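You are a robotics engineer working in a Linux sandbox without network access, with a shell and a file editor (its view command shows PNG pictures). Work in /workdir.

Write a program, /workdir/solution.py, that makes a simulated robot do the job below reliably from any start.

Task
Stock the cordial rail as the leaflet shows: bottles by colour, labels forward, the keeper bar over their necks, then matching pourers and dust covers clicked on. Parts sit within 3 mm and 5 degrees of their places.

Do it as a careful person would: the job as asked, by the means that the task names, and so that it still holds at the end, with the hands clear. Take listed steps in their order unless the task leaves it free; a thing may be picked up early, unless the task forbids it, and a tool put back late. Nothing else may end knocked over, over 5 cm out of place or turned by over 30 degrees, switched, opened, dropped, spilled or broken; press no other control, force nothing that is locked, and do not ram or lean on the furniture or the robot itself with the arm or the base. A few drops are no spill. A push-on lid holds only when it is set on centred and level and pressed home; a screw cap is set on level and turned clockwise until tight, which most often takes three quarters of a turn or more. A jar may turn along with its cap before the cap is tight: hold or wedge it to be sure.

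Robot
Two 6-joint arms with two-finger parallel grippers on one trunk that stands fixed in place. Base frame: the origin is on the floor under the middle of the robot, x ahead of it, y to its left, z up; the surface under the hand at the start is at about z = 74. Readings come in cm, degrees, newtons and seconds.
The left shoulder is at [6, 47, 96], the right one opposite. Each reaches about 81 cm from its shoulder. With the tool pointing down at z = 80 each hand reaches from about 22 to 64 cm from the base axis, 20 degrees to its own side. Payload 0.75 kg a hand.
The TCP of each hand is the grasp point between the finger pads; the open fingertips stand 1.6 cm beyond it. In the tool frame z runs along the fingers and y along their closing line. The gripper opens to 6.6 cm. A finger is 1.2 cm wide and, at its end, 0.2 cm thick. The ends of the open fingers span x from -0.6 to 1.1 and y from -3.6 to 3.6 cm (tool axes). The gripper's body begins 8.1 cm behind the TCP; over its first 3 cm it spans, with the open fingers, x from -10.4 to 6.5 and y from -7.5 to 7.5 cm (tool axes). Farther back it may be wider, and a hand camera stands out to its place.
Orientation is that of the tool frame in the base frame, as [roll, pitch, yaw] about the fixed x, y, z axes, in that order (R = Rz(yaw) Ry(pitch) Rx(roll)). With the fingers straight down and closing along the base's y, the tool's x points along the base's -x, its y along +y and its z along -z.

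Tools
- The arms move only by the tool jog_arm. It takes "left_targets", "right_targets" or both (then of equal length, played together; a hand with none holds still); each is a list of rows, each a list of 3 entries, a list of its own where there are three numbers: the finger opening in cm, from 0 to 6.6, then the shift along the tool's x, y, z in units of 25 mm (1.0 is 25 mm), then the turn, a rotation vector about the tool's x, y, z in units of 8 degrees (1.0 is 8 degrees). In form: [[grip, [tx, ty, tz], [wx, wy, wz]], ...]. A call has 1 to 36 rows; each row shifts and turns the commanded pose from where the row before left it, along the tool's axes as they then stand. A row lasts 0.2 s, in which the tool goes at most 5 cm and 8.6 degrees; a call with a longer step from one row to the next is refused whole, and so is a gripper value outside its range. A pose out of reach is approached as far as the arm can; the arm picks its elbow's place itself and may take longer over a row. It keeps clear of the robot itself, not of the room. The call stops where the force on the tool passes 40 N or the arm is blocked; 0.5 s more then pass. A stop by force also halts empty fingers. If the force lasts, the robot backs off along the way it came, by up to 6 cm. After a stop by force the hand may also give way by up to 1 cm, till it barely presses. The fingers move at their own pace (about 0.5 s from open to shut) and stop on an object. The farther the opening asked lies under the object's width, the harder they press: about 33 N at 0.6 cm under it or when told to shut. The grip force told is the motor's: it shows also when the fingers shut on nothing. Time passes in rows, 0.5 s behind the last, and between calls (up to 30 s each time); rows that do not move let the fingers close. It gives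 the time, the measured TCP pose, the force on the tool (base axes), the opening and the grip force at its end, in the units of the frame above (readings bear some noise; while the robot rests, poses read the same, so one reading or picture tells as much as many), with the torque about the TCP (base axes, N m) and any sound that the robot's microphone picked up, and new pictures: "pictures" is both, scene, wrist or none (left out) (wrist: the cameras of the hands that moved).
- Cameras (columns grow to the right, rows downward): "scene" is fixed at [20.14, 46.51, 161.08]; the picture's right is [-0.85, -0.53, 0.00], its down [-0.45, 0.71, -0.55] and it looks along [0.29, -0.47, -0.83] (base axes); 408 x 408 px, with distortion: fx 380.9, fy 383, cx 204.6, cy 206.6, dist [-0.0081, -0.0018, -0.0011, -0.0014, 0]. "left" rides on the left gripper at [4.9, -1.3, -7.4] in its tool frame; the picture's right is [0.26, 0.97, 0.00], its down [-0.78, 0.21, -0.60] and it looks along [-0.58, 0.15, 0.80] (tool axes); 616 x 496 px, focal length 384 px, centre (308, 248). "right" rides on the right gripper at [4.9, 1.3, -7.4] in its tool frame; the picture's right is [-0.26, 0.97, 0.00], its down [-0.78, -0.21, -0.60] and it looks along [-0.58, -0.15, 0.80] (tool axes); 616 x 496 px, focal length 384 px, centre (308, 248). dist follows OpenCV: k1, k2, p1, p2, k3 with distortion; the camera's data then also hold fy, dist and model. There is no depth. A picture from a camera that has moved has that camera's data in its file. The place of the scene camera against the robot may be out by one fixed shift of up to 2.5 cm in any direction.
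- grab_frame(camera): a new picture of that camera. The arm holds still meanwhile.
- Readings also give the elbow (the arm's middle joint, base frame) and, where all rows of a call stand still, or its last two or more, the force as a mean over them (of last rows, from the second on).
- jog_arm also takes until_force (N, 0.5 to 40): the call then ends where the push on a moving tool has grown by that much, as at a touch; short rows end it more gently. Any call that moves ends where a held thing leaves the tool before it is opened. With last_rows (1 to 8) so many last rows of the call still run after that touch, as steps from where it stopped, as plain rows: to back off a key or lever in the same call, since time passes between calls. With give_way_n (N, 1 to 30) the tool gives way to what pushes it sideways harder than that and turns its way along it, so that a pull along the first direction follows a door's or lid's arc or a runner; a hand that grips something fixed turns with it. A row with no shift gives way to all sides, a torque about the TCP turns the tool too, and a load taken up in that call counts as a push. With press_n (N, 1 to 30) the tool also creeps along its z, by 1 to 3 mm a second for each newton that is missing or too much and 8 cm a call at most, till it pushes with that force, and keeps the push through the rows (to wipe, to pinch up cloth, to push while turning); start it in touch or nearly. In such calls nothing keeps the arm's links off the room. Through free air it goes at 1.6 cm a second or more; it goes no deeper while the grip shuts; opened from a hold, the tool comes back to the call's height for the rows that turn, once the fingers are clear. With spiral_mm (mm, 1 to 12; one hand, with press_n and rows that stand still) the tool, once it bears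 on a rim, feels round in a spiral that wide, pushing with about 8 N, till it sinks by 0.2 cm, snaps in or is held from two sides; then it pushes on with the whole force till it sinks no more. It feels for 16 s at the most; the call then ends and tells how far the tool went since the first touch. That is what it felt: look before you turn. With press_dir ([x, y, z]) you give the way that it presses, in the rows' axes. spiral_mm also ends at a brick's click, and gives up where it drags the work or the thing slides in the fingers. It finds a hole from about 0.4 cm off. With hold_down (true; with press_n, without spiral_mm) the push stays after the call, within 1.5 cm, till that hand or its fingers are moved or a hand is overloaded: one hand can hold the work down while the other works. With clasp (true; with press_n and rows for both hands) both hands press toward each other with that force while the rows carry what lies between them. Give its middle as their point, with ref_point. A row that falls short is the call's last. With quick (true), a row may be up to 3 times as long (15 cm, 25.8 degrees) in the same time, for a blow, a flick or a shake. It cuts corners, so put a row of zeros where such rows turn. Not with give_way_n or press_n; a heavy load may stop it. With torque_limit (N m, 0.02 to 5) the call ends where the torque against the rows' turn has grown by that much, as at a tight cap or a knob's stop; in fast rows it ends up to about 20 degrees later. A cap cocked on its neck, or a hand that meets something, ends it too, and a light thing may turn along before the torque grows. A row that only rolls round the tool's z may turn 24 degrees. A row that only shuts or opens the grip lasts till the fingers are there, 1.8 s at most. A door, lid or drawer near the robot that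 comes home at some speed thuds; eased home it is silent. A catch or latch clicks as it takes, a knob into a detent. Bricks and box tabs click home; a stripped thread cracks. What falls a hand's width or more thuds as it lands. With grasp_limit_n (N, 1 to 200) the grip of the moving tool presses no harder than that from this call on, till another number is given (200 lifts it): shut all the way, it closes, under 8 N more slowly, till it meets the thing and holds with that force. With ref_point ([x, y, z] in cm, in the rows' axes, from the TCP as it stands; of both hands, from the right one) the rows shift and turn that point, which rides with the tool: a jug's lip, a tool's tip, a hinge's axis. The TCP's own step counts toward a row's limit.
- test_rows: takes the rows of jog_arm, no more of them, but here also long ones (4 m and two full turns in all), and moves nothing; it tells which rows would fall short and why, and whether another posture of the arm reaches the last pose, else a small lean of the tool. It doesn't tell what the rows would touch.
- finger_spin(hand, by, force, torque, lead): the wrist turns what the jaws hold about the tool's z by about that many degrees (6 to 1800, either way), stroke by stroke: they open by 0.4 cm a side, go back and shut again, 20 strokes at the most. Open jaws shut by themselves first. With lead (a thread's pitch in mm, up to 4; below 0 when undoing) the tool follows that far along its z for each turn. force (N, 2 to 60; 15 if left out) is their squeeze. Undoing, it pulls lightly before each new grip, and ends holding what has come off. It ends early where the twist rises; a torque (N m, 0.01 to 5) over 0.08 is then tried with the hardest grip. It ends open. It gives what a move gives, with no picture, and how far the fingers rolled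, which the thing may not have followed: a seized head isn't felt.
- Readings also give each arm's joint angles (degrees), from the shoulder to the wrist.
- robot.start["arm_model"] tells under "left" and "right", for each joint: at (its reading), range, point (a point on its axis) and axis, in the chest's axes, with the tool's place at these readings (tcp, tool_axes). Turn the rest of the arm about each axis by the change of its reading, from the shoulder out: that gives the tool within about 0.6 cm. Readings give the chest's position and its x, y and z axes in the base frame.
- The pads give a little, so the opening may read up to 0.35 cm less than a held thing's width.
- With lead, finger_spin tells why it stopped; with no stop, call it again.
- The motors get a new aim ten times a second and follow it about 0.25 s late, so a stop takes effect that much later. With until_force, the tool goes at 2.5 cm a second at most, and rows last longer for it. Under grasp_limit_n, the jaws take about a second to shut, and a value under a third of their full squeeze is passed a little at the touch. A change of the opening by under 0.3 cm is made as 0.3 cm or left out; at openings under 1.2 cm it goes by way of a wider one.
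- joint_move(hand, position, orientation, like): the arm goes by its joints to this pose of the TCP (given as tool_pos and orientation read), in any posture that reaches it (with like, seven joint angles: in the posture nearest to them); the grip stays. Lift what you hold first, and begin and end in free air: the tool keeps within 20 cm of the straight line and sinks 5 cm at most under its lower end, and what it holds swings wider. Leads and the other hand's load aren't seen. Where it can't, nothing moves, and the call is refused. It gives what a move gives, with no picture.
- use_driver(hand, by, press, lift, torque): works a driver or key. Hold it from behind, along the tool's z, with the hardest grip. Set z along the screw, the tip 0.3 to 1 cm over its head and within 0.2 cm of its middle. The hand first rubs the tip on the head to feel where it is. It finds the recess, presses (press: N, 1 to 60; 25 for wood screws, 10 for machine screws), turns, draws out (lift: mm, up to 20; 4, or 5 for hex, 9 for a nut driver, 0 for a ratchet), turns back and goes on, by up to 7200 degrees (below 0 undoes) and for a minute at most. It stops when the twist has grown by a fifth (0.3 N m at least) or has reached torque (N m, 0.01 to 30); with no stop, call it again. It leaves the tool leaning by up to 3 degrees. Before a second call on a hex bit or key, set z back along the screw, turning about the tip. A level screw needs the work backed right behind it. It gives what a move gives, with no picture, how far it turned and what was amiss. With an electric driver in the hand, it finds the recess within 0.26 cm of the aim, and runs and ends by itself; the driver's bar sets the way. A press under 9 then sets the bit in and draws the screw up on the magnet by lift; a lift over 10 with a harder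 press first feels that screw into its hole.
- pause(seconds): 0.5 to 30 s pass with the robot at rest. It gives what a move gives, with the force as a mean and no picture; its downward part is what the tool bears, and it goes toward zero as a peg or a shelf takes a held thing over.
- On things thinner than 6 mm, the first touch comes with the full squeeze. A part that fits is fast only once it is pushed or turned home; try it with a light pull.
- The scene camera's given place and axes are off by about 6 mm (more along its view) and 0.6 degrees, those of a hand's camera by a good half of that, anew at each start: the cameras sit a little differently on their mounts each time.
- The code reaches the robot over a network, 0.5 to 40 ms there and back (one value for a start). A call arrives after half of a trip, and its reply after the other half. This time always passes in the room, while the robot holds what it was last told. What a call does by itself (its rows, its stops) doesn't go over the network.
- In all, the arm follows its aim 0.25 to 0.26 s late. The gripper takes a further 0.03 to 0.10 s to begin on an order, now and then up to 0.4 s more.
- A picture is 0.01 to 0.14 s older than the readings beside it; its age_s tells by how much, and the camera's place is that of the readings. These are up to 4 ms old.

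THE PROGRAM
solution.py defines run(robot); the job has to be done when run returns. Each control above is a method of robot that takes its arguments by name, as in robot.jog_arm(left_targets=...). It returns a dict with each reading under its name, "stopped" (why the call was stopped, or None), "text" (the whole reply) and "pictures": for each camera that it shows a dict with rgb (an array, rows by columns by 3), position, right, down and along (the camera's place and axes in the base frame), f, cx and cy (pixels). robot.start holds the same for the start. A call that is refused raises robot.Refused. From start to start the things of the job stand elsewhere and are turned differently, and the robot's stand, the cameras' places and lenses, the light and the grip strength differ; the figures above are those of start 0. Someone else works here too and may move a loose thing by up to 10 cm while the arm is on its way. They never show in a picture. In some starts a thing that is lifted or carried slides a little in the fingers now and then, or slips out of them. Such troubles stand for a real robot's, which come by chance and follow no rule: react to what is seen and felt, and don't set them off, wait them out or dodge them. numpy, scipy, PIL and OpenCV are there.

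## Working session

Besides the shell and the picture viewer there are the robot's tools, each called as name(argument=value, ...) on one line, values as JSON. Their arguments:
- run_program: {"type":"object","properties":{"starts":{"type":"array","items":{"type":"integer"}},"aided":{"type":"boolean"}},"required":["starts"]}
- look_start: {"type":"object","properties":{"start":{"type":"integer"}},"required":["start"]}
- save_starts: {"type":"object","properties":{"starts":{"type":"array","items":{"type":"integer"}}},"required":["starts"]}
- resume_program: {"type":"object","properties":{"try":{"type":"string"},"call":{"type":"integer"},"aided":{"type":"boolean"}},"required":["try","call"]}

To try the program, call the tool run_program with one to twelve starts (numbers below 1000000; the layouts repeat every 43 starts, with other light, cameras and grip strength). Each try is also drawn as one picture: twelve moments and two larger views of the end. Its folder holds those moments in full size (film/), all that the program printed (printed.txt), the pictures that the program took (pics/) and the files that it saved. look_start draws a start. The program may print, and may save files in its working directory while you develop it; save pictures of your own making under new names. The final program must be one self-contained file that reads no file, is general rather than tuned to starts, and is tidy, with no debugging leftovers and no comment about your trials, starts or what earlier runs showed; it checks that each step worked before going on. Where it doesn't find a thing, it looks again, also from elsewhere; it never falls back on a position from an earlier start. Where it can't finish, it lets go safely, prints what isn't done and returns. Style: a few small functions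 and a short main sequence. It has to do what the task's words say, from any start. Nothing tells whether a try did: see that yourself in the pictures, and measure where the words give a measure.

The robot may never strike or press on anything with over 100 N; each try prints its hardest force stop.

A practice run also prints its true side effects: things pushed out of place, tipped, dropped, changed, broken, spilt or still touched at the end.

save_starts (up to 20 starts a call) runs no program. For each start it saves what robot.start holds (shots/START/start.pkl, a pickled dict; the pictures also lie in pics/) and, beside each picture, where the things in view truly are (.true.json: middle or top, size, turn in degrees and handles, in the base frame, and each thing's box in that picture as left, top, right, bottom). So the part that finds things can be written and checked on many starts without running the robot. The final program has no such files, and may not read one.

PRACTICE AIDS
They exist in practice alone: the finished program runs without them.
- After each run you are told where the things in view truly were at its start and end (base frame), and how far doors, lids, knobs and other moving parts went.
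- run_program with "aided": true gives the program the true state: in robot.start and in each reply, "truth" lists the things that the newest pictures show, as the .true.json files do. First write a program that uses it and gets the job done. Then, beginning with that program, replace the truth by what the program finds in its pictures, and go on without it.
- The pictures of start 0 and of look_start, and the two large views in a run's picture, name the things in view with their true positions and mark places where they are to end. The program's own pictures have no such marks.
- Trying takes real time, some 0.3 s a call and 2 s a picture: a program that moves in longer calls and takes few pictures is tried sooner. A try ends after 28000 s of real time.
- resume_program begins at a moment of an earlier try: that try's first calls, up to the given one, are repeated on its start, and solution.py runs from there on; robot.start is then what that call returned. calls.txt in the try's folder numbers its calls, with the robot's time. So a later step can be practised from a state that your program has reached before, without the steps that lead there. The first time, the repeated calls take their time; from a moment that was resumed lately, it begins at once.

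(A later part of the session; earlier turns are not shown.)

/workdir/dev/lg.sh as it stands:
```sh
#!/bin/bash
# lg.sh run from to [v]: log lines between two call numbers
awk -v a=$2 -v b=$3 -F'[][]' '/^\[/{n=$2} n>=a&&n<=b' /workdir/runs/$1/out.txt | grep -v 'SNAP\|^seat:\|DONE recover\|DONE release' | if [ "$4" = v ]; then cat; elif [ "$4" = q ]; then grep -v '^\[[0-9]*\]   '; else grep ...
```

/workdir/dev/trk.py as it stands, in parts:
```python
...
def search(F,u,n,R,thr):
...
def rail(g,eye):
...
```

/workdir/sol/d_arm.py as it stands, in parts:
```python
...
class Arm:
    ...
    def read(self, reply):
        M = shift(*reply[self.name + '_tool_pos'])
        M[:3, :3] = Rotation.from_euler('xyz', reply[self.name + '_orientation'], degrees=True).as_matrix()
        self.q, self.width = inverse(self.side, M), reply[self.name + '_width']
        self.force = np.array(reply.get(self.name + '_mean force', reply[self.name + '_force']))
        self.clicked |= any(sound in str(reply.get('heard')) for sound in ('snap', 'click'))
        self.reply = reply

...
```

run_program(starts=[25,26,27,28,29,30,31,32,33,34,35,36], aided=true)

```text
start 25: the program ran to its end; ended at 1486 s after 972 calls; force stops 0; side effects: none; picture: runs/040_start25/film.png
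truly, at the start (base frame, cm): cordial rail middle [41.9, 9.0, 81.1], turned -37.0 degrees; keeper bar middle [41.0, -9.7, 76.2], turned -1.0 degrees; apple cordial bottle middle [33.9, 42.0, 81.8], turned -69.0 degrees; cherry cordial bottle middle [45.3, 37.3, 81.8], turned -69.0 degrees; lemon cordial bottle middle [42.4, 45.2, 81.8], turned -69.0 degrees; blueberry cordial bottle middle [36.9, 34.2, 81.8], turned -69.0 degrees; green pourer middle [43.9, -16.3, 78.3], turned -91.0 degrees; green dust cover middle [31.8, -22.3, 76.9], turned -91.0 degrees; red pourer middle [29.5, -18.7, 76.1], turned 72.0 degrees; red dust cover middle [54.1, -22.5, 75.5], turned -5.0 degrees; yellow pourer middle [48.1, -19.8, 76.1], turned -101.0 degrees; yellow dust cover middle [37.8, -22.4, 76.9], turned -91.0 degrees; blue pourer middle [37.9, -16.2, 78.3], turned -91.0 degrees; blue dust cover middle [43.8, -22.5, 76.9], turned -91.0 degrees; pourer board middle [40.9, -16.2, 75.4], turned -91.0 degrees
truly, at the end (base frame, cm): cordial rail middle [41.9, 9.0, 81.1], turned -37.0 degrees; keeper bar middle [41.9, 9.0, 87.0], turned 143.0 degrees; apple cordial bottle middle [34.5, 14.5, 81.8], turned -36.0 degrees; cherry cordial bottle middle [39.4, 10.8, 81.8], turned -37.0 degrees; lemon cordial bottle middle [44.4, 7.1, 81.8], turned -37.0 degrees; blueberry cordial bottle middle [49.4, 3.4, 81.8], turned -37.0 degrees; green pourer middle [34.5, 14.5, 90.3], turned -155.0 degrees; green dust cover middle [34.5, 14.5, 92.1], turned -130.0 degrees; red pourer middle [39.4, 10.8, 90.3], turned -136.0 degrees; red dust cover middle [39.4, 10.8, 92.1], turned -124.0 degrees; yellow pourer middle [44.4, 7.1, 90.3], turned 34.0 degrees; yellow dust cover middle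 [44.4, 7.1, 92.1], turned 15.0 degrees; blue pourer middle [49.4, 3.4, 90.3], turned -12.0 degrees; blue dust cover middle [49.4, 3.4, 92.1], turned -141.0 degrees; bottle board middle [39.6, 39.7, 74.6], turned -69.0 degrees; sugar tin middle [48.5, -46.0, 74.9], turned -90.0 degrees
[156] FAIL pick the yellow bottle is not where it was
[369] FAIL check_seat the rail is not where it was
[972] END blue dust cover [49.54  3.43 92.18] yaw 114.8 tilt 0.0 truth ([49.4, 3.4, 92.1], -141.0, 0)
[972] real 1830 cpu 131 pics 143

start 26: the program ran to its end; ended at 1845 s after 1219 calls; force stops 0; side effects: none; picture: runs/040_start26/film.png
truly, at the start (base frame, cm): cordial rail middle [41.5, 16.5, 81.1], turned -44.0 degrees; keeper bar middle [40.5, -5.5, 76.2], turned 0.0 degrees; apple cordial bottle middle [37.1, 51.2, 81.8], turned -87.0 degrees; cherry cordial bottle middle [46.5, 43.2, 81.8], turned -87.0 degrees; lemon cordial bottle middle [46.1, 51.6, 81.8], turned -87.0 degrees; blueberry cordial bottle middle [37.5, 42.8, 81.8], turned -87.0 degrees; green pourer middle [43.5, -12.0, 78.3], turned -90.0 degrees; green dust cover middle [33.7, -15.7, 75.5], turned 113.0 degrees; red pourer middle [31.5, -12.0, 78.3], turned -90.0 degrees; red dust cover middle [49.1, -22.6, 74.7], turned -62.0 degrees; yellow pourer middle [58.5, -9.8, 75.3], turned -46.0 degrees; yellow dust cover middle [37.5, -18.2, 76.9], turned -90.0 degrees; blue pourer middle [37.5, -12.0, 78.3], turned -90.0 degrees; blue dust cover middle [45.0, -15.4, 75.5], turned 103.0 degrees; pourer board middle [40.5, -12.0, 75.4], turned -90.0 degrees; bottle board middle [41.8, 47.2, 74.6], turned -87.0 degrees
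truly, at the end (base frame, cm): cordial rail middle [41.5, 16.5, 81.1], turned -44.0 degrees; keeper bar middle [41.6, 16.5, 87.0], turned -44.0 degrees; apple cordial bottle middle [34.9, 22.9, 81.8], turned -45.0 degrees; cherry cordial bottle middle [39.4, 18.7, 81.8], turned -44.0 degrees; lemon cordial bottle middle [43.8, 14.4, 81.8], turned -42.0 degrees; blueberry cordial bottle middle [48.3, 10.0, 81.8], turned -44.0 degrees; green pourer middle [34.9, 22.9, 90.3], turned 18.0 degrees; green dust cover middle [34.9, 22.9, 92.1], turned -49.0 degrees; red pourer middle [39.4, 18.7, 90.3], turned 52.0 degrees; red dust cover middle [39.4, 18.7, 92.1], turned 25.0 degrees; yellow pourer middle [43.8, 14.4, 90.3], turned -109.0 degrees; yellow dust cover middle [43.8, 14.4, 92.1], turned -137.0 degrees; blue pourer middle [48.3, 10.0, 90.3], turned -49.0 degrees; blue dust cover middle [48.3, 10.0, 92.1], turned -118.0 degrees; bottle board middle [41.8, 47.2, 74.6], turned -87.0 degrees; sugar tin middle [48.5, -41.0, 74.9], turned -90.0 degrees
[204] FAIL check_seat the yellow bottle does not sit right
[357] FAIL check_seat the red bottle does not sit right
[506] FAIL check_seat the green bottle does not sit right
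[629] FAIL carry the left arm stopped: stopped in row 1 (left hand): the held thing left the tool; the commanded pose is now the measured one
[1219] END blue dust cover [48.35  9.83 92.18] yaw 48.3 tilt 0.0 truth ([48.3, 10.0, 92.1], -118.0, 0)
[1219] real 2212 cpu 150 pics 177

start 27: the program ran to its end; ended at 1583 s after 1048 calls; force stops 0; side effects: none; picture: runs/040_start27/film.png
truly, at the start (base frame, cm): cordial rail middle [50.0, 4.6, 81.1], turned 91.0 degrees; keeper bar middle [45.5, -15.5, 76.2], turned 0.0 degrees; apple cordial bottle middle [38.1, 42.0, 81.8], turned -95.0 degrees; cherry cordial bottle middle [46.4, 32.9, 81.8], turned -95.0 degrees; lemon cordial bottle middle [47.1, 41.2, 81.8], turned -95.0 degrees; blueberry cordial bottle middle [37.4, 33.6, 81.8], turned -95.0 degrees; green pourer middle [48.5, -22.0, 78.3], turned -90.0 degrees; green dust cover middle [36.5, -28.2, 76.9], turned -90.0 degrees; red pourer middle [36.5, -22.0, 78.3], turned -90.0 degrees; red dust cover middle [67.5, -28.0, 74.7], turned -166.0 degrees; yellow pourer middle [52.7, -26.6, 76.1], turned 154.0 degrees; yellow dust cover middle [42.5, -28.2, 76.9], turned -90.0 degrees; blue pourer middle [42.5, -22.0, 78.3], turned -90.0 degrees; blue dust cover middle [48.5, -28.2, 76.9], turned -90.0 degrees; pourer board middle [45.5, -22.0, 75.4], turned -90.0 degrees; bottle board middle [42.2, 37.4, 74.6], turned -95.0 degrees
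truly, at the end (base frame, cm): cordial rail middle [50.0, 4.6, 81.1], turned 91.0 degrees; keeper bar middle [50.1, 4.5, 87.0], turned 91.0 degrees; apple cordial bottle middle [50.2, -4.8, 81.8], turned 91.0 degrees; cherry cordial bottle middle [50.2, 1.4, 81.8], turned 93.0 degrees; lemon cordial bottle middle [50.0, 7.6, 81.8], turned 91.0 degrees; blueberry cordial bottle middle [49.9, 13.8, 81.8], turned 90.0 degrees; green pourer middle [50.2, -4.8, 90.3], turned -141.0 degrees; green dust cover middle [50.2, -4.8, 92.1], turned 27.0 degrees; red pourer middle [50.2, 1.4, 90.3], turned -40.0 degrees; red dust cover middle [50.2, 1.4, 92.1], turned -35.0 degrees; yellow pourer middle [50.0, 7.6, 90.3], turned -138.0 degrees; yellow dust cover middle [50.0, 7.6, 92.1], turned 17.0 degrees; blue pourer middle [49.9, 13.8, 90.3], turned -164.0 degrees; blue dust cover middle [49.9, 13.8, 92.1], turned -42.0 degrees; bottle board middle [42.2, 37.4, 74.6], turned -95.0 degrees; sugar tin middle [53.5, -51.0, 74.9], turned -90.0 degrees

[1048] END blue dust cover [49.96 14.39 92.18] yaw 68.4 tilt 0.0 truth ([49.9, 13.8, 92.1], -42.0, 0)
[1048] real 1974 cpu 125 pics 145

start 28: the program ran to its end; ended at 1554 s after 997 calls; force stops 0; side effects: none; picture: runs/040_start28/film.png
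truly, at the start (base frame, cm): cordial rail middle [47.3, 5.7, 81.1], turned 64.0 degrees; keeper bar middle [47.3, -15.1, 76.2], turned 1.0 degrees; apple cordial bottle middle [38.7, 37.7, 81.8], turned -77.0 degrees; cherry cordial bottle middle [49.3, 31.5, 81.8], turned -77.0 degrees; lemon cordial bottle middle [47.5, 39.6, 81.8], turned -77.0 degrees; blueberry cordial bottle middle [40.5, 29.5, 81.8], turned -77.0 degrees; green pourer middle [50.4, -21.5, 78.3], turned -89.0 degrees; red pourer middle [38.4, -21.7, 78.3], turned -89.0 degrees; red dust cover middle [55.2, -26.4, 75.5], turned -3.0 degrees; yellow pourer middle [61.9, -21.5, 75.8], turned 71.0 degrees; yellow dust cover middle [41.3, -26.6, 75.5], turned 137.0 degrees; blue pourer middle [44.4, -21.6, 78.3], turned -89.0 degrees; blue dust cover middle [50.5, -27.7, 76.9], turned -89.0 degrees; pourer board middle [47.4, -21.6, 75.4], turned -89.0 degrees; bottle board middle [44.0, 34.6, 74.6], turned -77.0 degrees
truly, at the end (base frame, cm): cordial rail middle [47.3, 5.7, 81.1], turned 64.0 degrees; keeper bar middle [47.4, 5.8, 87.0], turned 65.0 degrees; apple cordial bottle middle [43.4, -2.6, 81.8], turned 64.0 degrees; cherry cordial bottle middle [46.0, 2.9, 81.8], turned 63.0 degrees; lemon cordial bottle middle [48.8, 8.6, 81.8], turned 65.0 degrees; blueberry cordial bottle middle [51.4, 14.1, 81.8], turned 65.0 degrees; green pourer middle [43.4, -2.6, 90.3], turned 38.0 degrees; green dust cover middle [43.4, -2.6, 92.1], turned -117.0 degrees; red pourer middle [46.0, 2.9, 90.3], turned 159.0 degrees; red dust cover middle [46.0, 2.9, 92.1], turned 163.0 degrees; yellow pourer middle [48.8, 8.6, 90.3], turned -8.0 degrees; yellow dust cover middle [48.8, 8.6, 92.1],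 turned 175.0 degrees; blue pourer middle [51.4, 14.1, 90.3], turned 57.0 degrees; blue dust cover middle [51.4, 14.1, 92.1], turned -30.0 degrees; bottle board middle [44.0, 34.6, 74.6], turned -77.0 degrees; sugar tin middle [53.5, -51.0, 74.9], turned -90.0 degrees
[952] FAIL aim the blue dust cover has slid in the fingers
[997] END blue dust cover [51.36 14.05 92.18] yaw -123.4 tilt 0.0 truth ([51.4, 14.1, 92.1], -30.0, 0)
[997] real 1978 cpu 131 pics 141

start 29: the program ran to its end; ended at 1561 s after 1025 calls; force stops 0; side effects: none; picture: runs/040_start29/film.png
truly, at the start (base frame, cm): cordial rail middle [47.7, 10.7, 81.1], turned 112.0 degrees; keeper bar middle [43.8, -12.8, 76.2], turned -9.0 degrees; apple cordial bottle middle [37.6, 42.2, 81.8], turned -73.0 degrees; cherry cordial bottle middle [48.7, 36.8, 81.8], turned -73.0 degrees; lemon cordial bottle middle [46.2, 44.9, 81.8], turned -73.0 degrees; blueberry cordial bottle middle [40.1, 34.2, 81.8], turned -73.0 degrees; green pourer middle [45.7, -19.7, 78.3], turned -99.0 degrees; green dust cover middle [32.9, -24.0, 76.9], turned -99.0 degrees; red pourer middle [33.8, -17.9, 78.3], turned -99.0 degrees; red dust cover middle [54.6, -24.4, 75.5], turned -17.0 degrees; yellow pourer middle [62.9, -25.1, 75.3], turned 177.0 degrees; yellow dust cover middle [37.1, -23.2, 75.5], turned 1.0 degrees; blue pourer middle [39.8, -18.8, 78.3], turned -99.0 degrees; blue dust cover middle [44.7, -25.9, 76.9], turned -99.0 degrees; pourer board middle [42.7, -19.3, 75.4], turned -99.0 degrees; bottle board middle [43.1, 39.5, 74.6], turned -73.0 degrees
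truly, at the end (base frame, cm): cordial rail middle [36.8, 10.3, 81.1], turned 106.0 degrees; keeper bar middle [36.8, 10.3, 87.0], turned 106.0 degrees; apple cordial bottle middle [39.5, 1.3, 81.8], turned 107.0 degrees; cherry cordial bottle middle [37.8, 7.3, 81.8], turned 106.0 degrees; lemon cordial bottle middle [36.0, 13.3, 81.8], turned 111.0 degrees; blueberry cordial bottle middle [34.3, 19.2, 81.8], turned 105.0 degrees; green pourer middle [39.5, 1.3, 90.3], turned 151.0 degrees; green dust cover middle [39.5, 1.3, 92.1], turned 161.0 degrees; red pourer middle [37.8, 7.3, 90.3], turned 22.0 degrees; red dust cover middle [37.8, 7.3, 92.1], turned -149.0 degrees; yellow pourer middle [36.0, 13.3, 90.3], turned -105.0 degrees; yellow dust cover middle [36.0, 13.3, 92.1], turned -74.0 degrees; blue pourer middle [34.3, 19.2, 90.3], turned -173.0 degrees; blue dust cover middle [34.3, 19.2, 92.1], turned -155.0 degrees; bottle board middle [43.1, 39.5, 74.6], turned -73.0 degrees; sugar tin middle [53.5, -51.0, 74.9], turned -90.0 degrees
[134] FAIL aim the rail is not where it was
[183] FAIL check_seat the green bottle does not sit right
[1025] END blue dust cover [33.62 19.28 92.18] yaw -169.9 tilt 0.0 truth ([34.3, 19.2, 92.1], -155.0, 0)
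[1025] real 1984 cpu 130 pics 151

start 30: the program ran to its end; ended at 1579 s after 1062 calls; force stops 0; side effects: none; picture: runs/040_start30/film.png
truly, at the start (base frame, cm): cordial rail middle [49.5, 6.4, 81.1], turned -90.0 degrees; keeper bar middle [46.3, -15.0, 76.2], turned -4.0 degrees; apple cordial bottle middle [41.2, 40.6, 81.8], turned -83.0 degrees; cherry cordial bottle middle [51.1, 33.3, 81.8], turned -83.0 degrees; lemon cordial bottle middle [50.1, 41.7, 81.8], turned -83.0 degrees; blueberry cordial bottle middle [42.1, 32.3, 81.8], turned -83.0 degrees; green pourer middle [48.9, -21.7, 78.3], turned -94.0 degrees; green dust cover middle [39.3, -26.1, 75.5], turned 32.0 degrees; red pourer middle [32.6, -22.5, 76.1], turned 150.0 degrees; red dust cover middle [56.8, -30.6, 75.5], turned 71.0 degrees; yellow pourer middle [59.5, -22.7, 76.1], turned 150.0 degrees; yellow dust cover middle [42.5, -27.5, 76.9], turned -94.0 degrees; blue pourer middle [42.9, -21.3, 78.3], turned -94.0 degrees; blue dust cover middle [48.5, -27.9, 76.9], turned -94.0 degrees; pourer board middle [45.9, -21.5, 75.4], turned -94.0 degrees; bottle board middle [46.1, 37.0, 74.6], turned -83.0 degrees
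truly, at the end (base frame, cm): cordial rail middle [49.5, 6.4, 81.1], turned -90.0 degrees; keeper bar middle [49.6, 6.4, 87.0], turned 90.0 degrees; apple cordial bottle middle [49.6, 15.6, 81.8], turned -89.0 degrees; cherry cordial bottle middle [49.5, 9.6, 81.8], turned -91.0 degrees; lemon cordial bottle middle [49.4, 3.3, 81.8], turned -90.0 degrees; blueberry cordial bottle middle [49.4, -2.8, 81.8], turned -90.0 degrees; green pourer middle [49.6, 15.6, 90.3], turned 163.0 degrees; green dust cover middle [49.6, 15.6, 92.1], turned -166.0 degrees; red pourer middle [49.5, 9.6, 90.3], turned -147.0 degrees; red dust cover middle [49.5, 9.6, 92.1], turned -6.0 degrees; yellow pourer middle [49.4, 3.3, 90.3], turned -143.0 degrees; yellow dust cover middle [49.4, 3.3, 92.1], turned -165.0 degrees; blue pourer middle [49.4, -2.8, 90.3], turned 153.0 degrees; blue dust cover middle [49.4, -2.8, 92.1], turned 22.0 degrees; bottle board middle [46.1, 37.0, 74.6], turned -83.0 degrees; sugar tin middle [53.5, -51.0, 74.9], turned -90.0 degrees
[344] FAIL aim the green bottle is not seen in the hand
[1062] END blue dust cover [49.41 -2.74 92.18] yaw -1.0 tilt 0.0 truth ([49.4, -2.8, 92.1], 22.0, 0)
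[1062] real 1981 cpu 125 pics 144

start 31: the program ran to its end; ended at 1781 s after 1163 calls; force stops 0; side effects: none; picture: runs/040_start31/film.png
truly, at the start (base frame, cm): cordial rail middle [47.4, 2.9, 81.1], turned -24.0 degrees; keeper bar middle [44.4, -14.8, 76.2], turned -2.0 degrees; apple cordial bottle middle [42.2, 42.0, 81.8], turned -114.0 degrees; cherry cordial bottle middle [47.0, 30.6, 81.8], turned -114.0 degrees; lemon cordial bottle middle [50.4, 38.3, 81.8], turned -114.0 degrees; blueberry cordial bottle middle [38.8, 34.3, 81.8], turned -114.0 degrees; green pourer middle [47.2, -21.3, 78.3], turned -92.0 degrees; green dust cover middle [35.0, -27.2, 76.9], turned -92.0 degrees; red pourer middle [35.2, -21.0, 78.3], turned -92.0 degrees; red dust cover middle [63.1, -23.9, 74.7], turned -88.0 degrees; yellow pourer middle [53.2, -21.5, 78.3], turned -92.0 degrees; yellow dust cover middle [41.0, -27.4, 76.9], turned -92.0 degrees; blue pourer middle [41.2, -21.2, 78.3], turned -92.0 degrees; blue dust cover middle [47.0, -26.3, 75.5], turned 169.0 degrees; pourer board middle [44.2, -21.3, 75.4], turned -92.0 degrees; bottle board middle [44.6, 36.3, 74.6], turned -114.0 degrees
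truly, at the end (base frame, cm): cordial rail middle [47.4, 2.9, 81.1], turned -24.0 degrees; keeper bar middle [47.5, 2.9, 87.0], turned 156.0 degrees; apple cordial bottle middle [38.9, 6.6, 81.8], turned -23.0 degrees; cherry cordial bottle middle [44.7, 4.1, 81.8], turned -23.0 degrees; lemon cordial bottle middle [50.4, 1.6, 81.8], turned -22.0 degrees; blueberry cordial bottle middle [56.0, -0.8, 81.8], turned -25.0 degrees; green pourer middle [38.9, 6.6, 90.3], turned 166.0 degrees; green dust cover middle [38.9, 6.6, 92.1], turned 40.0 degrees; red pourer middle [44.7, 4.1, 90.3], turned 26.0 degrees; red dust cover middle [44.7, 4.1, 92.1], turned -61.0 degrees; yellow pourer middle [50.4, 1.6, 90.3], turned 25.0 degrees; yellow dust cover middle [50.4, 1.6, 92.1], turned -162.0 degrees; blue pourer middle [56.0, -0.8, 90.3], turned 10.0 degrees; blue dust cover middle [56.0, -0.8, 92.1], turned -133.0 degrees; bottle board middle [44.6, 36.3, 74.6], turned -114.0 degrees; sugar tin middle [53.5, -51.0, 74.9], turned -90.0 degrees
[113] FAIL aim the blue bottle is not seen in the hand
[328] FAIL check_seat the red bottle does not sit right
[488] FAIL check_seat the green bottle does not sit right
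[1163] END blue dust cover [56.18 -1.42 92.18] yaw 24.4 tilt 0.0 truth ([56.0, -0.8, 92.1], -133.0, 0)
[1163] real 2213 cpu 139 pics 163

start 32: the program ran to its end; ended at 1748 s after 1121 calls; force stops 0; side effects: none; picture: runs/040_start32/film.png
truly, at the start (base frame, cm): cordial rail middle [48.9, 7.4, 81.1], turned 55.0 degrees; keeper bar middle [44.1, -14.9, 76.2], turned 2.0 degrees; apple cordial bottle middle [38.9, 43.6, 81.8], turned -90.0 degrees; cherry cordial bottle middle [47.9, 35.2, 81.8], turned -90.0 degrees; lemon cordial bottle middle [47.9, 43.6, 81.8], turned -90.0 degrees; blueberry cordial bottle middle [38.9, 35.2, 81.8], turned -90.0 degrees; green pourer middle [47.3, -21.2, 78.3], turned -88.0 degrees; green dust cover middle [35.5, -27.9, 76.9], turned -88.0 degrees; red pourer middle [29.3, -25.9, 75.3], turned -66.0 degrees; red dust cover middle [59.2, -27.3, 75.4], turned -61.0 degrees; yellow pourer middle [56.2, -24.9, 76.1], turned -105.0 degrees; yellow dust cover middle [43.0, -26.3, 75.5], turned 48.0 degrees; blue pourer middle [41.3, -21.5, 78.3], turned -88.0 degrees; blue dust cover middle [46.4, -26.1, 75.5], turned 157.0 degrees; pourer board middle [44.3, -21.4, 75.4], turned -88.0 degrees
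truly, at the end (base frame, cm): cordial rail middle [48.9, 7.4, 81.1], turned 55.0 degrees; keeper bar middle [48.9, 7.5, 87.0], turned 55.0 degrees; apple cordial bottle middle [43.6, -0.1, 81.8], turned 54.0 degrees; cherry cordial bottle middle [47.1, 4.9, 81.8], turned 53.0 degrees; lemon cordial bottle middle [50.8, 9.9, 81.8], turned 55.0 degrees; blueberry cordial bottle middle [54.3, 14.9, 81.8], turned 56.0 degrees; green pourer middle [43.6, -0.1, 90.3], turned 66.0 degrees; green dust cover middle [43.6, -0.1, 92.1], turned 23.0 degrees; red pourer middle [47.1, 4.9, 90.3], turned 27.0 degrees; red dust cover middle [47.1, 4.9, 92.1], turned -26.0 degrees; yellow pourer middle [50.8, 9.9, 90.3], turned -85.0 degrees; yellow dust cover middle [50.8, 9.9, 92.1], turned -23.0 degrees; blue pourer middle [54.3, 14.9, 90.3], turned 127.0 degrees; blue dust cover middle [54.3, 14.9, 92.1], turned -7.0 degrees; bottle board middle [43.4, 39.4, 74.6], turned -90.0 degrees; sugar tin middle [53.5, -51.0, 74.9], turned -90.0 degrees
[152] FAIL check_seat the green bottle does not sit right
[1121] END blue dust cover [54.77 14.45 92.18] yaw 128.7 tilt 0.0 truth ([54.3, 14.9, 92.1], -7.0, 0)
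[1121] real 2150 cpu 130 pics 158

start 33: the program ran to its end; ended at 1666 s after 1095 calls; force stops 0; side effects: none; picture: runs/040_start33/film.png
truly, at the start (base frame, cm): cordial rail middle [41.0, 4.6, 81.1], turned 77.0 degrees; keeper bar middle [40.5, -15.5, 76.2], turned 0.0 degrees; apple cordial bottle middle [35.9, 37.9, 81.8], turned -77.0 degrees; cherry cordial bottle middle [46.6, 31.7, 81.8], turned -77.0 degrees; lemon cordial bottle middle [44.7, 39.9, 81.8], turned -77.0 degrees; blueberry cordial bottle middle [37.8, 29.7, 81.8], turned -77.0 degrees; green pourer middle [43.5, -22.0, 78.3], turned -90.0 degrees; green dust cover middle [31.5, -28.2, 76.9], turned -90.0 degrees; red pourer middle [31.5, -22.0, 78.3], turned -90.0 degrees; red dust cover middle [49.6, -25.4, 75.5], turned 146.0 degrees; yellow pourer middle [60.0, -24.3, 75.9], turned -54.0 degrees; yellow dust cover middle [35.0, -27.5, 75.5], turned -88.0 degrees; blue pourer middle [37.5, -22.0, 78.3], turned -90.0 degrees; blue dust cover middle [43.5, -28.2, 76.9], turned -90.0 degrees; pourer board middle [40.5, -22.0, 75.4], turned -90.0 degrees; bottle board middle [41.3, 34.8, 74.6], turned -77.0 degrees
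truly, at the end (base frame, cm): cordial rail middle [41.0, 4.6, 81.1], turned 77.0 degrees; keeper bar middle [41.1, 4.7, 87.0], turned -103.0 degrees; apple cordial bottle middle [39.0, -4.5, 81.8], turned 77.0 degrees; cherry cordial bottle middle [40.3, 1.6, 81.8], turned 76.0 degrees; lemon cordial bottle middle [41.8, 7.7, 81.8], turned 77.0 degrees; blueberry cordial bottle middle [43.2, 13.6, 81.8], turned 77.0 degrees; green pourer middle [39.0, -4.5, 90.3], turned 17.0 degrees; green dust cover middle [39.0, -4.5, 92.1], turned 18.0 degrees; red pourer middle [40.3, 1.6, 90.3], turned -2.0 degrees; red dust cover middle [40.3, 1.6, 92.1], turned -32.0 degrees; yellow pourer middle [41.8, 7.7, 90.3], turned 175.0 degrees; yellow dust cover middle [41.8, 7.7, 92.1], turned -125.0 degrees; blue pourer middle [43.2, 13.6, 90.3], turned -75.0 degrees; blue dust cover middle [43.2, 13.6, 92.1], turned 28.0 degrees; bottle board middle [41.2, 34.8, 74.6], turned -77.0 degrees; sugar tin middle [48.5, -51.0, 74.9], turned -90.0 degrees
[376] FAIL check_seat the blue bottle does not sit right
[863] FAIL pick the fingers missed the red dust cover
[1095] END blue dust cover [43.43 12.93 92.18] yaw 51.5 tilt 0.0 truth ([43.2, 13.6, 92.1], 28.0, 0)
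[1095] real 2053 cpu 131 pics 152

start 34: the program ran to its end; ended at 1876 s after 1246 calls; force stops 0; side effects: none; picture: runs/040_start34/film.png
truly, at the start (base frame, cm): cordial rail middle [52.8, 3.4, 81.1], turned -55.0 degrees; keeper bar middle [50.5, -15.5, 76.2], turned 0.0 degrees; apple cordial bottle middle [44.5, 38.7, 81.8], turned -72.0 degrees; cherry cordial bottle middle [55.6, 33.5, 81.8], turned -72.0 degrees; lemon cordial bottle middle [53.0, 41.5, 81.8], turned -72.0 degrees; blueberry cordial bottle middle [47.1, 30.7, 81.8], turned -72.0 degrees; green pourer middle [53.5, -22.0, 78.3], turned -90.0 degrees; green dust cover middle [44.4, -27.5, 75.5], turned 87.0 degrees; red pourer middle [41.5, -22.0, 78.3], turned -90.0 degrees; red dust cover middle [58.7, -24.8, 75.5], turned -72.0 degrees; yellow pourer middle [68.7, -25.0, 75.3], turned -152.0 degrees; yellow dust cover middle [49.6, -27.1, 75.5], turned 29.0 degrees; blue pourer middle [47.5, -22.0, 78.3], turned -90.0 degrees; blue dust cover middle [54.3, -25.6, 75.5], turned 41.0 degrees; pourer board middle [50.5, -22.0, 75.4], turned -90.0 degrees; sugar tin middle [58.5, -51.0, 74.9], turned -90.0 degrees
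truly, at the end (base frame, cm): cordial rail middle [52.8, 3.4, 81.1], turned -55.0 degrees; keeper bar middle [52.9, 3.4, 87.0], turned 125.0 degrees; lemon cordial bottle middle [54.7, 0.8, 81.8], turned -57.0 degrees; blueberry cordial bottle middle [58.3, -4.3, 81.8], turned -55.0 degrees; green pourer middle [47.6, 11.2, 90.3], turned -4.0 degrees; green dust cover middle [47.6, 11.2, 92.1], turned -130.0 degrees; red pourer middle [51.2, 5.9, 90.3], turned -22.0 degrees; red dust cover middle [51.2, 5.9, 92.1], turned -80.0 degrees; yellow pourer middle [54.7, 0.8, 90.3], turned -141.0 degrees; yellow dust cover middle [54.7, 0.8, 92.1], turned 177.0 degrees; blue pourer middle [58.3, -4.3, 90.3], turned 5.0 degrees; blue dust cover middle [58.3, -4.3, 92.1], turned -142.0 degrees; bottle board middle [50.0, 36.1, 74.6], turned -72.0 degrees; sugar tin middle [58.5, -51.0, 74.9], turned -90.0 degrees; pourer board middle [50.7, -22.0, 75.4], turned -90.0 degrees
[210] FAIL check_seat the yellow bottle does not sit right
[287] FAIL check_seat the yellow bottle does not sit right
[509] FAIL check_seat the green bottle does not sit right
[1135] FAIL pick the fingers missed the blue dust cover
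[1156] FAIL pick the fingers missed the blue dust cover
[1177] FAIL pick the fingers missed the blue dust cover
[1246] END blue dust cover [58.58 -4.42 92.18] yaw 19.1 tilt 0.0 truth ([58.3, -4.3, 92.1], -142.0, 0)
[1246] real 2312 cpu 157 pics 178

start 35: the program ran to its end; ended at 2207 s after 1010 calls; force stops 0; side effects: none; picture: runs/040_start35/film.png
truly, at the start (base frame, cm): cordial rail middle [51.9, 9.1, 81.1], turned 29.0 degrees; keeper bar middle [52.4, -15.0, 76.2], turned -4.0 degrees; apple cordial bottle middle [42.7, 36.7, 81.8], turned -62.0 degrees; cherry cordial bottle middle [54.6, 33.5, 81.8], turned -62.0 degrees; lemon cordial bottle middle [50.6, 40.9, 81.8], turned -62.0 degrees; blueberry cordial bottle middle [46.7, 29.3, 81.8], turned -62.0 degrees; green pourer middle [54.8, -21.7, 78.3], turned -94.0 degrees; green dust cover middle [44.1, -25.3, 75.5], turned 151.0 degrees; red pourer middle [36.7, -23.6, 75.8], turned -128.0 degrees; red dust cover middle [57.9, -29.6, 75.5], turned -104.0 degrees; yellow pourer middle [61.4, -26.1, 76.1], turned -116.0 degrees; yellow dust cover middle [48.4, -27.4, 76.9], turned -94.0 degrees; blue pourer middle [48.9, -21.2, 78.3], turned -94.0 degrees; blue dust cover middle [54.4, -27.9, 76.9], turned -94.0 degrees; bottle board middle [48.7, 35.1, 74.6], turned -62.0 degrees; sugar tin middle [58.5, -51.0, 74.9], turned -90.0 degrees
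truly, at the end (base frame, cm): cordial rail middle [51.9, 9.1, 81.1], turned 29.0 degrees; keeper bar middle [52.8, -8.8, 74.2], turned 1.0 degrees; apple cordial bottle middle [43.8, 4.4, 81.8], turned 29.0 degrees; cherry cordial bottle middle [49.1, 7.5, 81.8], turned 30.0 degrees; lemon cordial bottle middle [54.5, 10.5, 81.8], turned 29.0 degrees; blueberry cordial bottle middle [59.9, 13.5, 81.8], turned 33.0 degrees; green pourer middle [54.8, -21.7, 78.3], turned -94.0 degrees; green dust cover middle [44.1, -25.3, 75.5], turned 151.0 degrees; red pourer middle [36.7, -23.6, 75.8], turned -128.0 degrees; red dust cover middle [57.6, -29.6, 75.5], turned 177.0 degrees; yellow pourer middle [61.4, -26.1, 76.1], turned -116.0 degrees; yellow dust cover middle [48.4, -27.4, 76.9], turned -94.0 degrees; blue pourer middle [48.9, -21.2, 78.3], turned -94.0 degrees; blue dust cover middle [54.4, -27.9, 76.9], turned -94.0 degrees; bottle board middle [48.6, 35.1, 74.6], turned -62.0 degrees; sugar tin middle [58.5, -51.0, 74.9], turned -90.0 degrees
[159] FAIL check_seat the blue bottle does not sit right
[520] FAIL carry the right arm stopped: stopped in row 6 (right hand): the held thing left the tool; the commanded pose is now the measured one
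[811] FAIL locate the keeper bar was not found
[840] FAIL locate the keeper bar was not found
[870] FAIL locate the keeper bar was not found
[898] FAIL locate the keeper bar was not found
[928] FAIL locate the keeper bar was not found
[957] FAIL locate the keeper bar was not found
[983] FAIL locate the keeper bar was not found
[1009] FAIL locate the keeper bar was not found
[1010] END blue dust cover [ 54.69 -27.47  76.79] yaw 102.8 tilt 0.6 truth ([54.4, -27.9, 76.9], -94.0, 0)
[1010] real 2232 cpu 157 pics 298

start 36: the program ran to its end; ended at 1841 s after 1202 calls; force stops 0; side effects: none; picture: runs/040_start36/film.png
truly, at the start (base frame, cm): cordial rail middle [54.4, 9.5, 81.1], turned -72.0 degrees; keeper bar middle [51.6, -15.6, 76.2], turned -5.0 degrees; apple cordial bottle middle [46.5, 38.9, 81.8], turned -81.0 degrees; cherry cordial bottle middle [56.6, 32.0, 81.8], turned -81.0 degrees; lemon cordial bottle middle [55.4, 40.3, 81.8], turned -81.0 degrees; blueberry cordial bottle middle [47.7, 30.6, 81.8], turned -81.0 degrees; green pourer middle [54.0, -22.3, 78.3], turned -95.0 degrees; green dust cover middle [37.4, -25.2, 75.5], turned -176.0 degrees; red pourer middle [42.1, -21.3, 78.3], turned -95.0 degrees; red dust cover middle [62.3, -30.1, 75.5], turned 64.0 degrees; yellow pourer middle [64.3, -24.6, 76.1], turned 143.0 degrees; yellow dust cover middle [47.5, -28.0, 76.9], turned -95.0 degrees; blue pourer middle [48.0, -21.8, 78.3], turned -95.0 degrees; blue dust cover middle [55.7, -27.6, 75.5], turned 58.0 degrees; pourer board middle [51.0, -22.1, 75.4], turned -95.0 degrees; bottle board middle [51.6, 35.4, 74.6], turned -81.0 degrees
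truly, at the end (base frame, cm): cordial rail middle [54.4, 9.5, 81.1], turned -72.0 degrees; keeper bar middle [54.5, 9.4, 87.0], turned 108.0 degrees; apple cordial bottle middle [51.5, 18.3, 81.8], turned -71.0 degrees; cherry cordial bottle middle [53.5, 12.5, 81.8], turned -73.0 degrees; lemon cordial bottle middle [55.4, 6.5, 81.8], turned -72.0 degrees; blueberry cordial bottle middle [57.4, 0.7, 81.8], turned -70.0 degrees; green pourer middle [51.5, 18.3, 90.3], turned 81.0 degrees; green dust cover middle [51.5, 18.3, 92.1], turned -8.0 degrees; red pourer middle [53.5, 12.5, 90.3], turned 8.0 degrees; red dust cover middle [53.5, 12.5, 92.1], turned -123.0 degrees; yellow dust cover middle [55.4, 6.5, 92.1], turned 22.0 degrees; blue pourer middle [57.4, 0.7, 90.3], turned -13.0 degrees; blue dust cover middle [57.4, 0.7, 92.1], turned 167.0 degrees; bottle board middle [51.6, 35.4, 74.6], turned -81.0 degrees; sugar tin middle [58.5, -51.0, 74.9], turned -90.0 degrees; pourer board middle [50.9, -22.2, 75.4], turned -95.0 degrees
[107] FAIL aim the blue bottle is not seen in the hand
[162] FAIL check_seat the blue bottle does not sit right
[430] FAIL aim the green bottle is not seen in the hand
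[454] FAIL aim the green bottle is not seen in the hand
[780] FAIL hand_over the right arm stopped: stopped in row 6 (right hand): the held thing left the tool; the commanded pose is now the measured one
[1202] END blue dust cover [56.98  0.33 92.18] yaw 9.0 tilt 0.0 truth ([57.4, 0.7, 92.1], 167.0, 0)
[1202] real 2277 cpu 143 pics 167
```

```bash
cd /workdir && grep -h "DONE explore" -A1 runs/040_start29/out.txt | cut -c1-150; W=200 bash dev/lg.sh 040_start29 120 420 | grep "rail\|LABEL\|check_seat\|release\|MOVED\|anchor" | head -40; grep "END rail" runs/040_*/out.txt | cut -c1-150
```

```text
[65] DONE explore  t 333
[65]    rail [47.12 10.82 81.12] yaw 112.1 tilt 0.0 truth ([47.7, 10.7, 81.1], 112.0, 0)
[126] anchor NONE cam [28.98 -4.71 94.5]
[126] anchor NONE cam [60.87 -17.5 93.83]
[128] anchor NONE cam [47.48 -9.9 106.52]
[134] anchor NONE cam [51.17 -14.82 105.7]
[134] anchor 544 0.88 [-0.11 0.14 1.35 0.28 -0.33 -0.11] cam [51.17 -14.82 105.7]
[134] FAIL aim the rail is not where it was
[138] anchor 219 0.93 [-0.07 0.17 -0.07 -0.04 -0.03 0.] cam [27.31 -6.92 109.15]
[154] anchor 56 0.64 [-0.01 0.05 0.16 -0.1 0.03 -0.02] cam [47.15 -16.43 95.5]
[154] anchor 85 0.81 [0.16 0.54 -0.48 -0.07 0.06 -0.14] cam [24.7 -9.38 92.98]
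[183] anchor 150 0.6 [-0.06 0.59 1. 0.1 0.08 0.03] cam [52.57 13.03 88.93]
[183] anchor 140 0.75 [0.23 0.07 0.08 -0.04 -0.07 0.09] cam [20.15 13.95 94.93]
[183] LABEL green bottle extra 0 err -3.0
[183] FAIL check_seat the green bottle does not sit right
[189] LABEL green bottle extra 1 err -1.1
[212] anchor 230 0.95 [-0.09 0.13 -0.05 -0.09 -0.04 -0.01] cam [30.59 -12.35 110.87]
[228] anchor 140 0.91 [0.32 -0.17 0.35 0.05 0.19 -0.02] cam [14.46 3.76 93.02]
[228] anchor 58 0.72 [-0.18 0.12 -0.02 -0.31 0.03 -0.06] cam [41.78 -19.68 92.52]
[256] anchor 87 0.63 [0.29 0.38 -0.66 0.08 -0.04 0.08] cam [24.78 7.94 91.87]
[256] anchor 152 0.67 [-0.65 -0.29 -0.43 0.28 -0.28 0.25] cam [47.67 22.21 89.72]
[256] LABEL green bottle extra 0 err -0.6
[256] DONE check_seat green bottle [38.86 1.43 81.9] yaw 106.4 tilt 0.0 truth ([39.5, 1.3, 81.8], 107.0, 0) miss [0. 0. -0. 0. 0. 0.] t 664
[260] LABEL red bottle extra 0 err 0.1
[295] anchor 89 0.54 [0.27 0.04 0.25 -0.09 0.02 -0.11] cam [22.36 -8.26 91.85]
[295] anchor 146 0.77 [0.27 -0.07 0.2 0.03 0.12 -0.08] cam [13.92 10.28 92.01]
[326] anchor 130 0.74 [-0.23 -0.51 0.56 0.06 0.01 0.17] cam [23.24 16.03 94.62]
[326] anchor 232 0.75 [0.07 -0.22 -0.12 0. -0.11 0.06] cam [46.73 27.51 89.27]
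[326] LABEL red bottle extra 0 err -0.8
[326] DONE check_seat red bottle [37.12 7.38 81.9] yaw 106.4 tilt 0.0 truth ([37.7, 7.2, 81.8], 107.0, 0) miss [0. 0. -0. 0. 0. 0.] t 772
[335] LABEL yellow bottle extra 2 err -6.3
[370] anchor 127 0.48 [-0.05 -0.07 0.32 -0.14 -0.02 -0.12] cam [25.33 -7.95 92.56]
[370] anchor 188 0.71 [0.09 -0.18 0.39 0.04 0.16 -0.06] cam [9.84 11.44 93.79]
[403] anchor 268 0.64 [-0.16 -0.15 0.1 0.01 -0.12 0.13] cam [49.17 24.25 89.82]
[403] anchor 179 0.74 [0.38 0.07 0.08 0.02 -0.06 0.01] cam [24.05 34.11 91.19]
[403] LABEL yellow bottle extra 0 err -2.8
[403] DONE check_seat yellow bottle [35.37 13.33 81.9] yaw 106.4 tilt 0.0 truth ([36.0, 13.3, 81.8], 111.0, 0) miss [0. 0. -0. -0. 0. 0.] t 891
[407] LABEL blue bottle extra 0 err 0.5
runs/040_start25/out.txt:[972] END rail [42.1   9.01 81.12] yaw -36.9 tilt 0.0 truth ([41.9, 9.0, 81.1], -37.0, 0)
runs/040_start26/out.txt:[1219] END rail [41.75 16.37 81.12] yaw -44.8 tilt 0.0 truth ([41.5, 16.5, 81.1], -44.0, 0)
runs/040_start27/out.txt:[1048] END rail [50.24  5.1  81.12] yaw 91.8 tilt 0.0 truth ([50.0, 4.6, 81.1], 91.0, 0)
runs/040_start28/out.txt:[997] END rail [47.37  5.65 81.12] yaw 64.6 tilt 0.0 truth ([47.3, 5.7, 81.1], 64.0, 0)
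runs/040_start29/out.txt:[1025] END rail [36.24 10.35 81.12] yaw 106.4 tilt 0.0 truth ([36.8, 10.3, 81.1], 106.0, 0)
runs/040_start30/out.txt:[1062] END rail [49.43  6.56 81.12] yaw -90.2 tilt 0.0 truth ([49.5, 6.4, 81.1], -90.0, 0)
runs/040_start31/out.txt:[1163] END rail [47.71  2.43 81.12] yaw -24.5 tilt 0.0 truth ([47.4, 2.9, 81.1], -24.0, 0)
runs/040_start32/out.txt:[1121] END rail [49.35  6.89 81.12] yaw 54.4 tilt 0.0 truth ([48.9, 7.4, 81.1], 55.0, 0)
runs/040_start33/out.txt:[1095] END rail [41.25  3.89 81.12] yaw 76.5 tilt 0.0 truth ([41.0, 4.6, 81.1], 77.0, 0)
runs/040_start34/out.txt:[1246] END rail [53.29  3.23 81.12] yaw -55.4 tilt 0.0 truth ([52.8, 3.4, 81.1], -55.0, 0)
runs/040_start35/out.txt:[1010] END rail [51.91  9.45 81.12] yaw 29.3 tilt 0.0 truth ([51.9, 9.1, 81.1], 29.0, 0)
runs/040_start36/out.txt:[1202] END rail [54.14  9.18 81.12] yaw -72.2 tilt 0.0 truth ([54.4, 9.5, 81.1], -72.0, 0)
```

```bash
cd /workdir && W=200 bash dev/lg.sh 040_start35 470 560 | head -24; grep -h "LABEL\|check_seat" runs/040_start35/out.txt | cut -c1-190 | head -8
```

```text
[481] DONE insert green bottle [43.8 4.82 81.78] yaw 28.9 tilt 0.2 truth ([43.8, 4.4, 81.8], 29.0, 0) t 1058
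[492] anchor 121 0.69 [0.15 -0.07 -0.06 -0.05 -0.06 -0.05] cam [28.28 -3.71 88.82]
[492] anchor 100 0.46 [-0.18 0.09 0.6 -0. -0.25 -0.08] cam [29.95 18.02 88.3]
[492] fit green bottle 97 0.66 turn [-0.17 -0.4 -0.] move [0. -0.06 0.1] pic 83
[494] LABEL green bottle extra 1 err -0.1
[494] DONE check_seat green bottle [43.8 4.89 81.9] yaw 29.3 tilt 0.0 truth ([43.8, 4.4, 81.8], 29.0, 0) miss [0. 0. 0. 0. -0. 0.] t 1078
[499] DONE locate keeper bar [52.59 -14.64 76.21] yaw -4.3 tilt 0.4 truth ([52.4, -15.0, 76.2], -4.0, 0) t 1090
[499] ROUTE keeper bar 5.0 right w 3.8 5.4 5.4 tilt 44 cam over at [-2.31 -0. 0.48] -> tilt 44 cam over at [-2.31 -0. 0.48] cpu 1.3
[519] DONE pick keeper bar [52.52 -14.5 79.85] yaw -4.0 tilt 2.1 truth ([52.4, -14.9, 79.8], -4.0, 0) t 1115
[520] !! stopped in row 6 (right hand): the held thing left the tool; the commanded pose is now the measured one []
[520] FAIL carry the right arm stopped: stopped in row 6 (right hand): the held thing left the tool; the commanded pose is now the measured one
[542] fit yellow pourer 158 0.79 turn [-2.48 -5.18 1.14] move [0.3 0.44 0.12] pic 98
[70] LABEL blue bottle extra 0 err 0.9
[159] LABEL blue bottle extra 1 err -3.0
[159] FAIL check_seat the blue bottle does not sit right
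[168] LABEL blue bottle extra 2 err -2.1
[249] LABEL blue bottle extra 2 err -1.7
[249] DONE check_seat blue bottle [60.02 14.   81.9 ] yaw 29.3 tilt 0.0 truth ([59.9, 13.5, 81.8], 33.0, 0) miss [0. 0. 0. 0. 0. 0.] t 647
[249] SNAP check_seat
[254] LABEL yellow bottle extra 0 err -0.2
```

```bash
cd /workdir && cat > dev/lab.py <<'E'
import glob,re,sys,numpy as np
E=[];F=[]
for f in sorted(sum((glob.glob(f'/workdir/runs/{r}_*/out.txt') for r in sys.argv[1:]),[])):
    L=open(f).read().splitlines();rail=[l for l in L if 'END rail' in l]
    if not rail: continue
    ty=lambda l: float(re.search(r'truth \(\[.*?\], ([-\d.]+)',l).group(1))
    for i,l in enumerate(L):
        m=re.search(r'LABEL (\w+) bottle extra (\d) err ([-\d.]+)',l)
        if m and 'check_seat' in L[i+1]:
            E.append(float(m.group(3)))
            if abs(E[-1])>2: print(f[14:-8],l)
        if re.search(r'END \w+ bottle',l):
            e=(ty(l)-ty(rail[0])+180)%360-180
            if abs(e)<30: F.append(e)
            if 2.5<abs(e)<30: print('   FINAL',f[14:-8],l.split()[2],e)
print(len(E),np.mean(E),np.std(E));print(len(F),np.std(F),np.unique(F,return_counts=True))
E
python3 dev/lab.py 037 038 040
```

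```text
037_start13 [665] LABEL red bottle extra 2 err -2.2
   FINAL 037_start13 red 3.0
   FINAL 037_start24 green 3.0
037_start3 [410] LABEL blue bottle extra 0 err 51.1
   FINAL 037_start5 green -4.0
   FINAL 037_start7 red 3.0
   FINAL 037_start8 blue 3.0
037_start9 [294] LABEL red bottle extra 3 err -17.8
038_start14 [325] LABEL red bottle extra 1 err -2.4
   FINAL 038_start16 blue -3.0
   FINAL 038_start19 yellow 3.0
038_start22 [397] LABEL green bottle extra 1 err -2.3
040_start29 [183] LABEL green bottle extra 0 err -3.0
040_start29 [403] LABEL yellow bottle extra 0 err -2.8
   FINAL 040_start29 yellow 5.0
040_start30 [222] LABEL yellow bottle extra 0 err 2.6
040_start31 [488] LABEL green bottle extra 3 err -4.0
040_start35 [159] LABEL blue bottle extra 1 err -3.0
   FINAL 040_start35 blue 4.0
183 0.08797814207650274 4.125737921684961
142 1.3425424219484479 (array([-4., -3., -2., -1.,  0.,  1.,  2.,  3.,  4.,  5.]), array([ 1,  1,  9, 33, 44, 36, 11,  5,  1,  1]))
```

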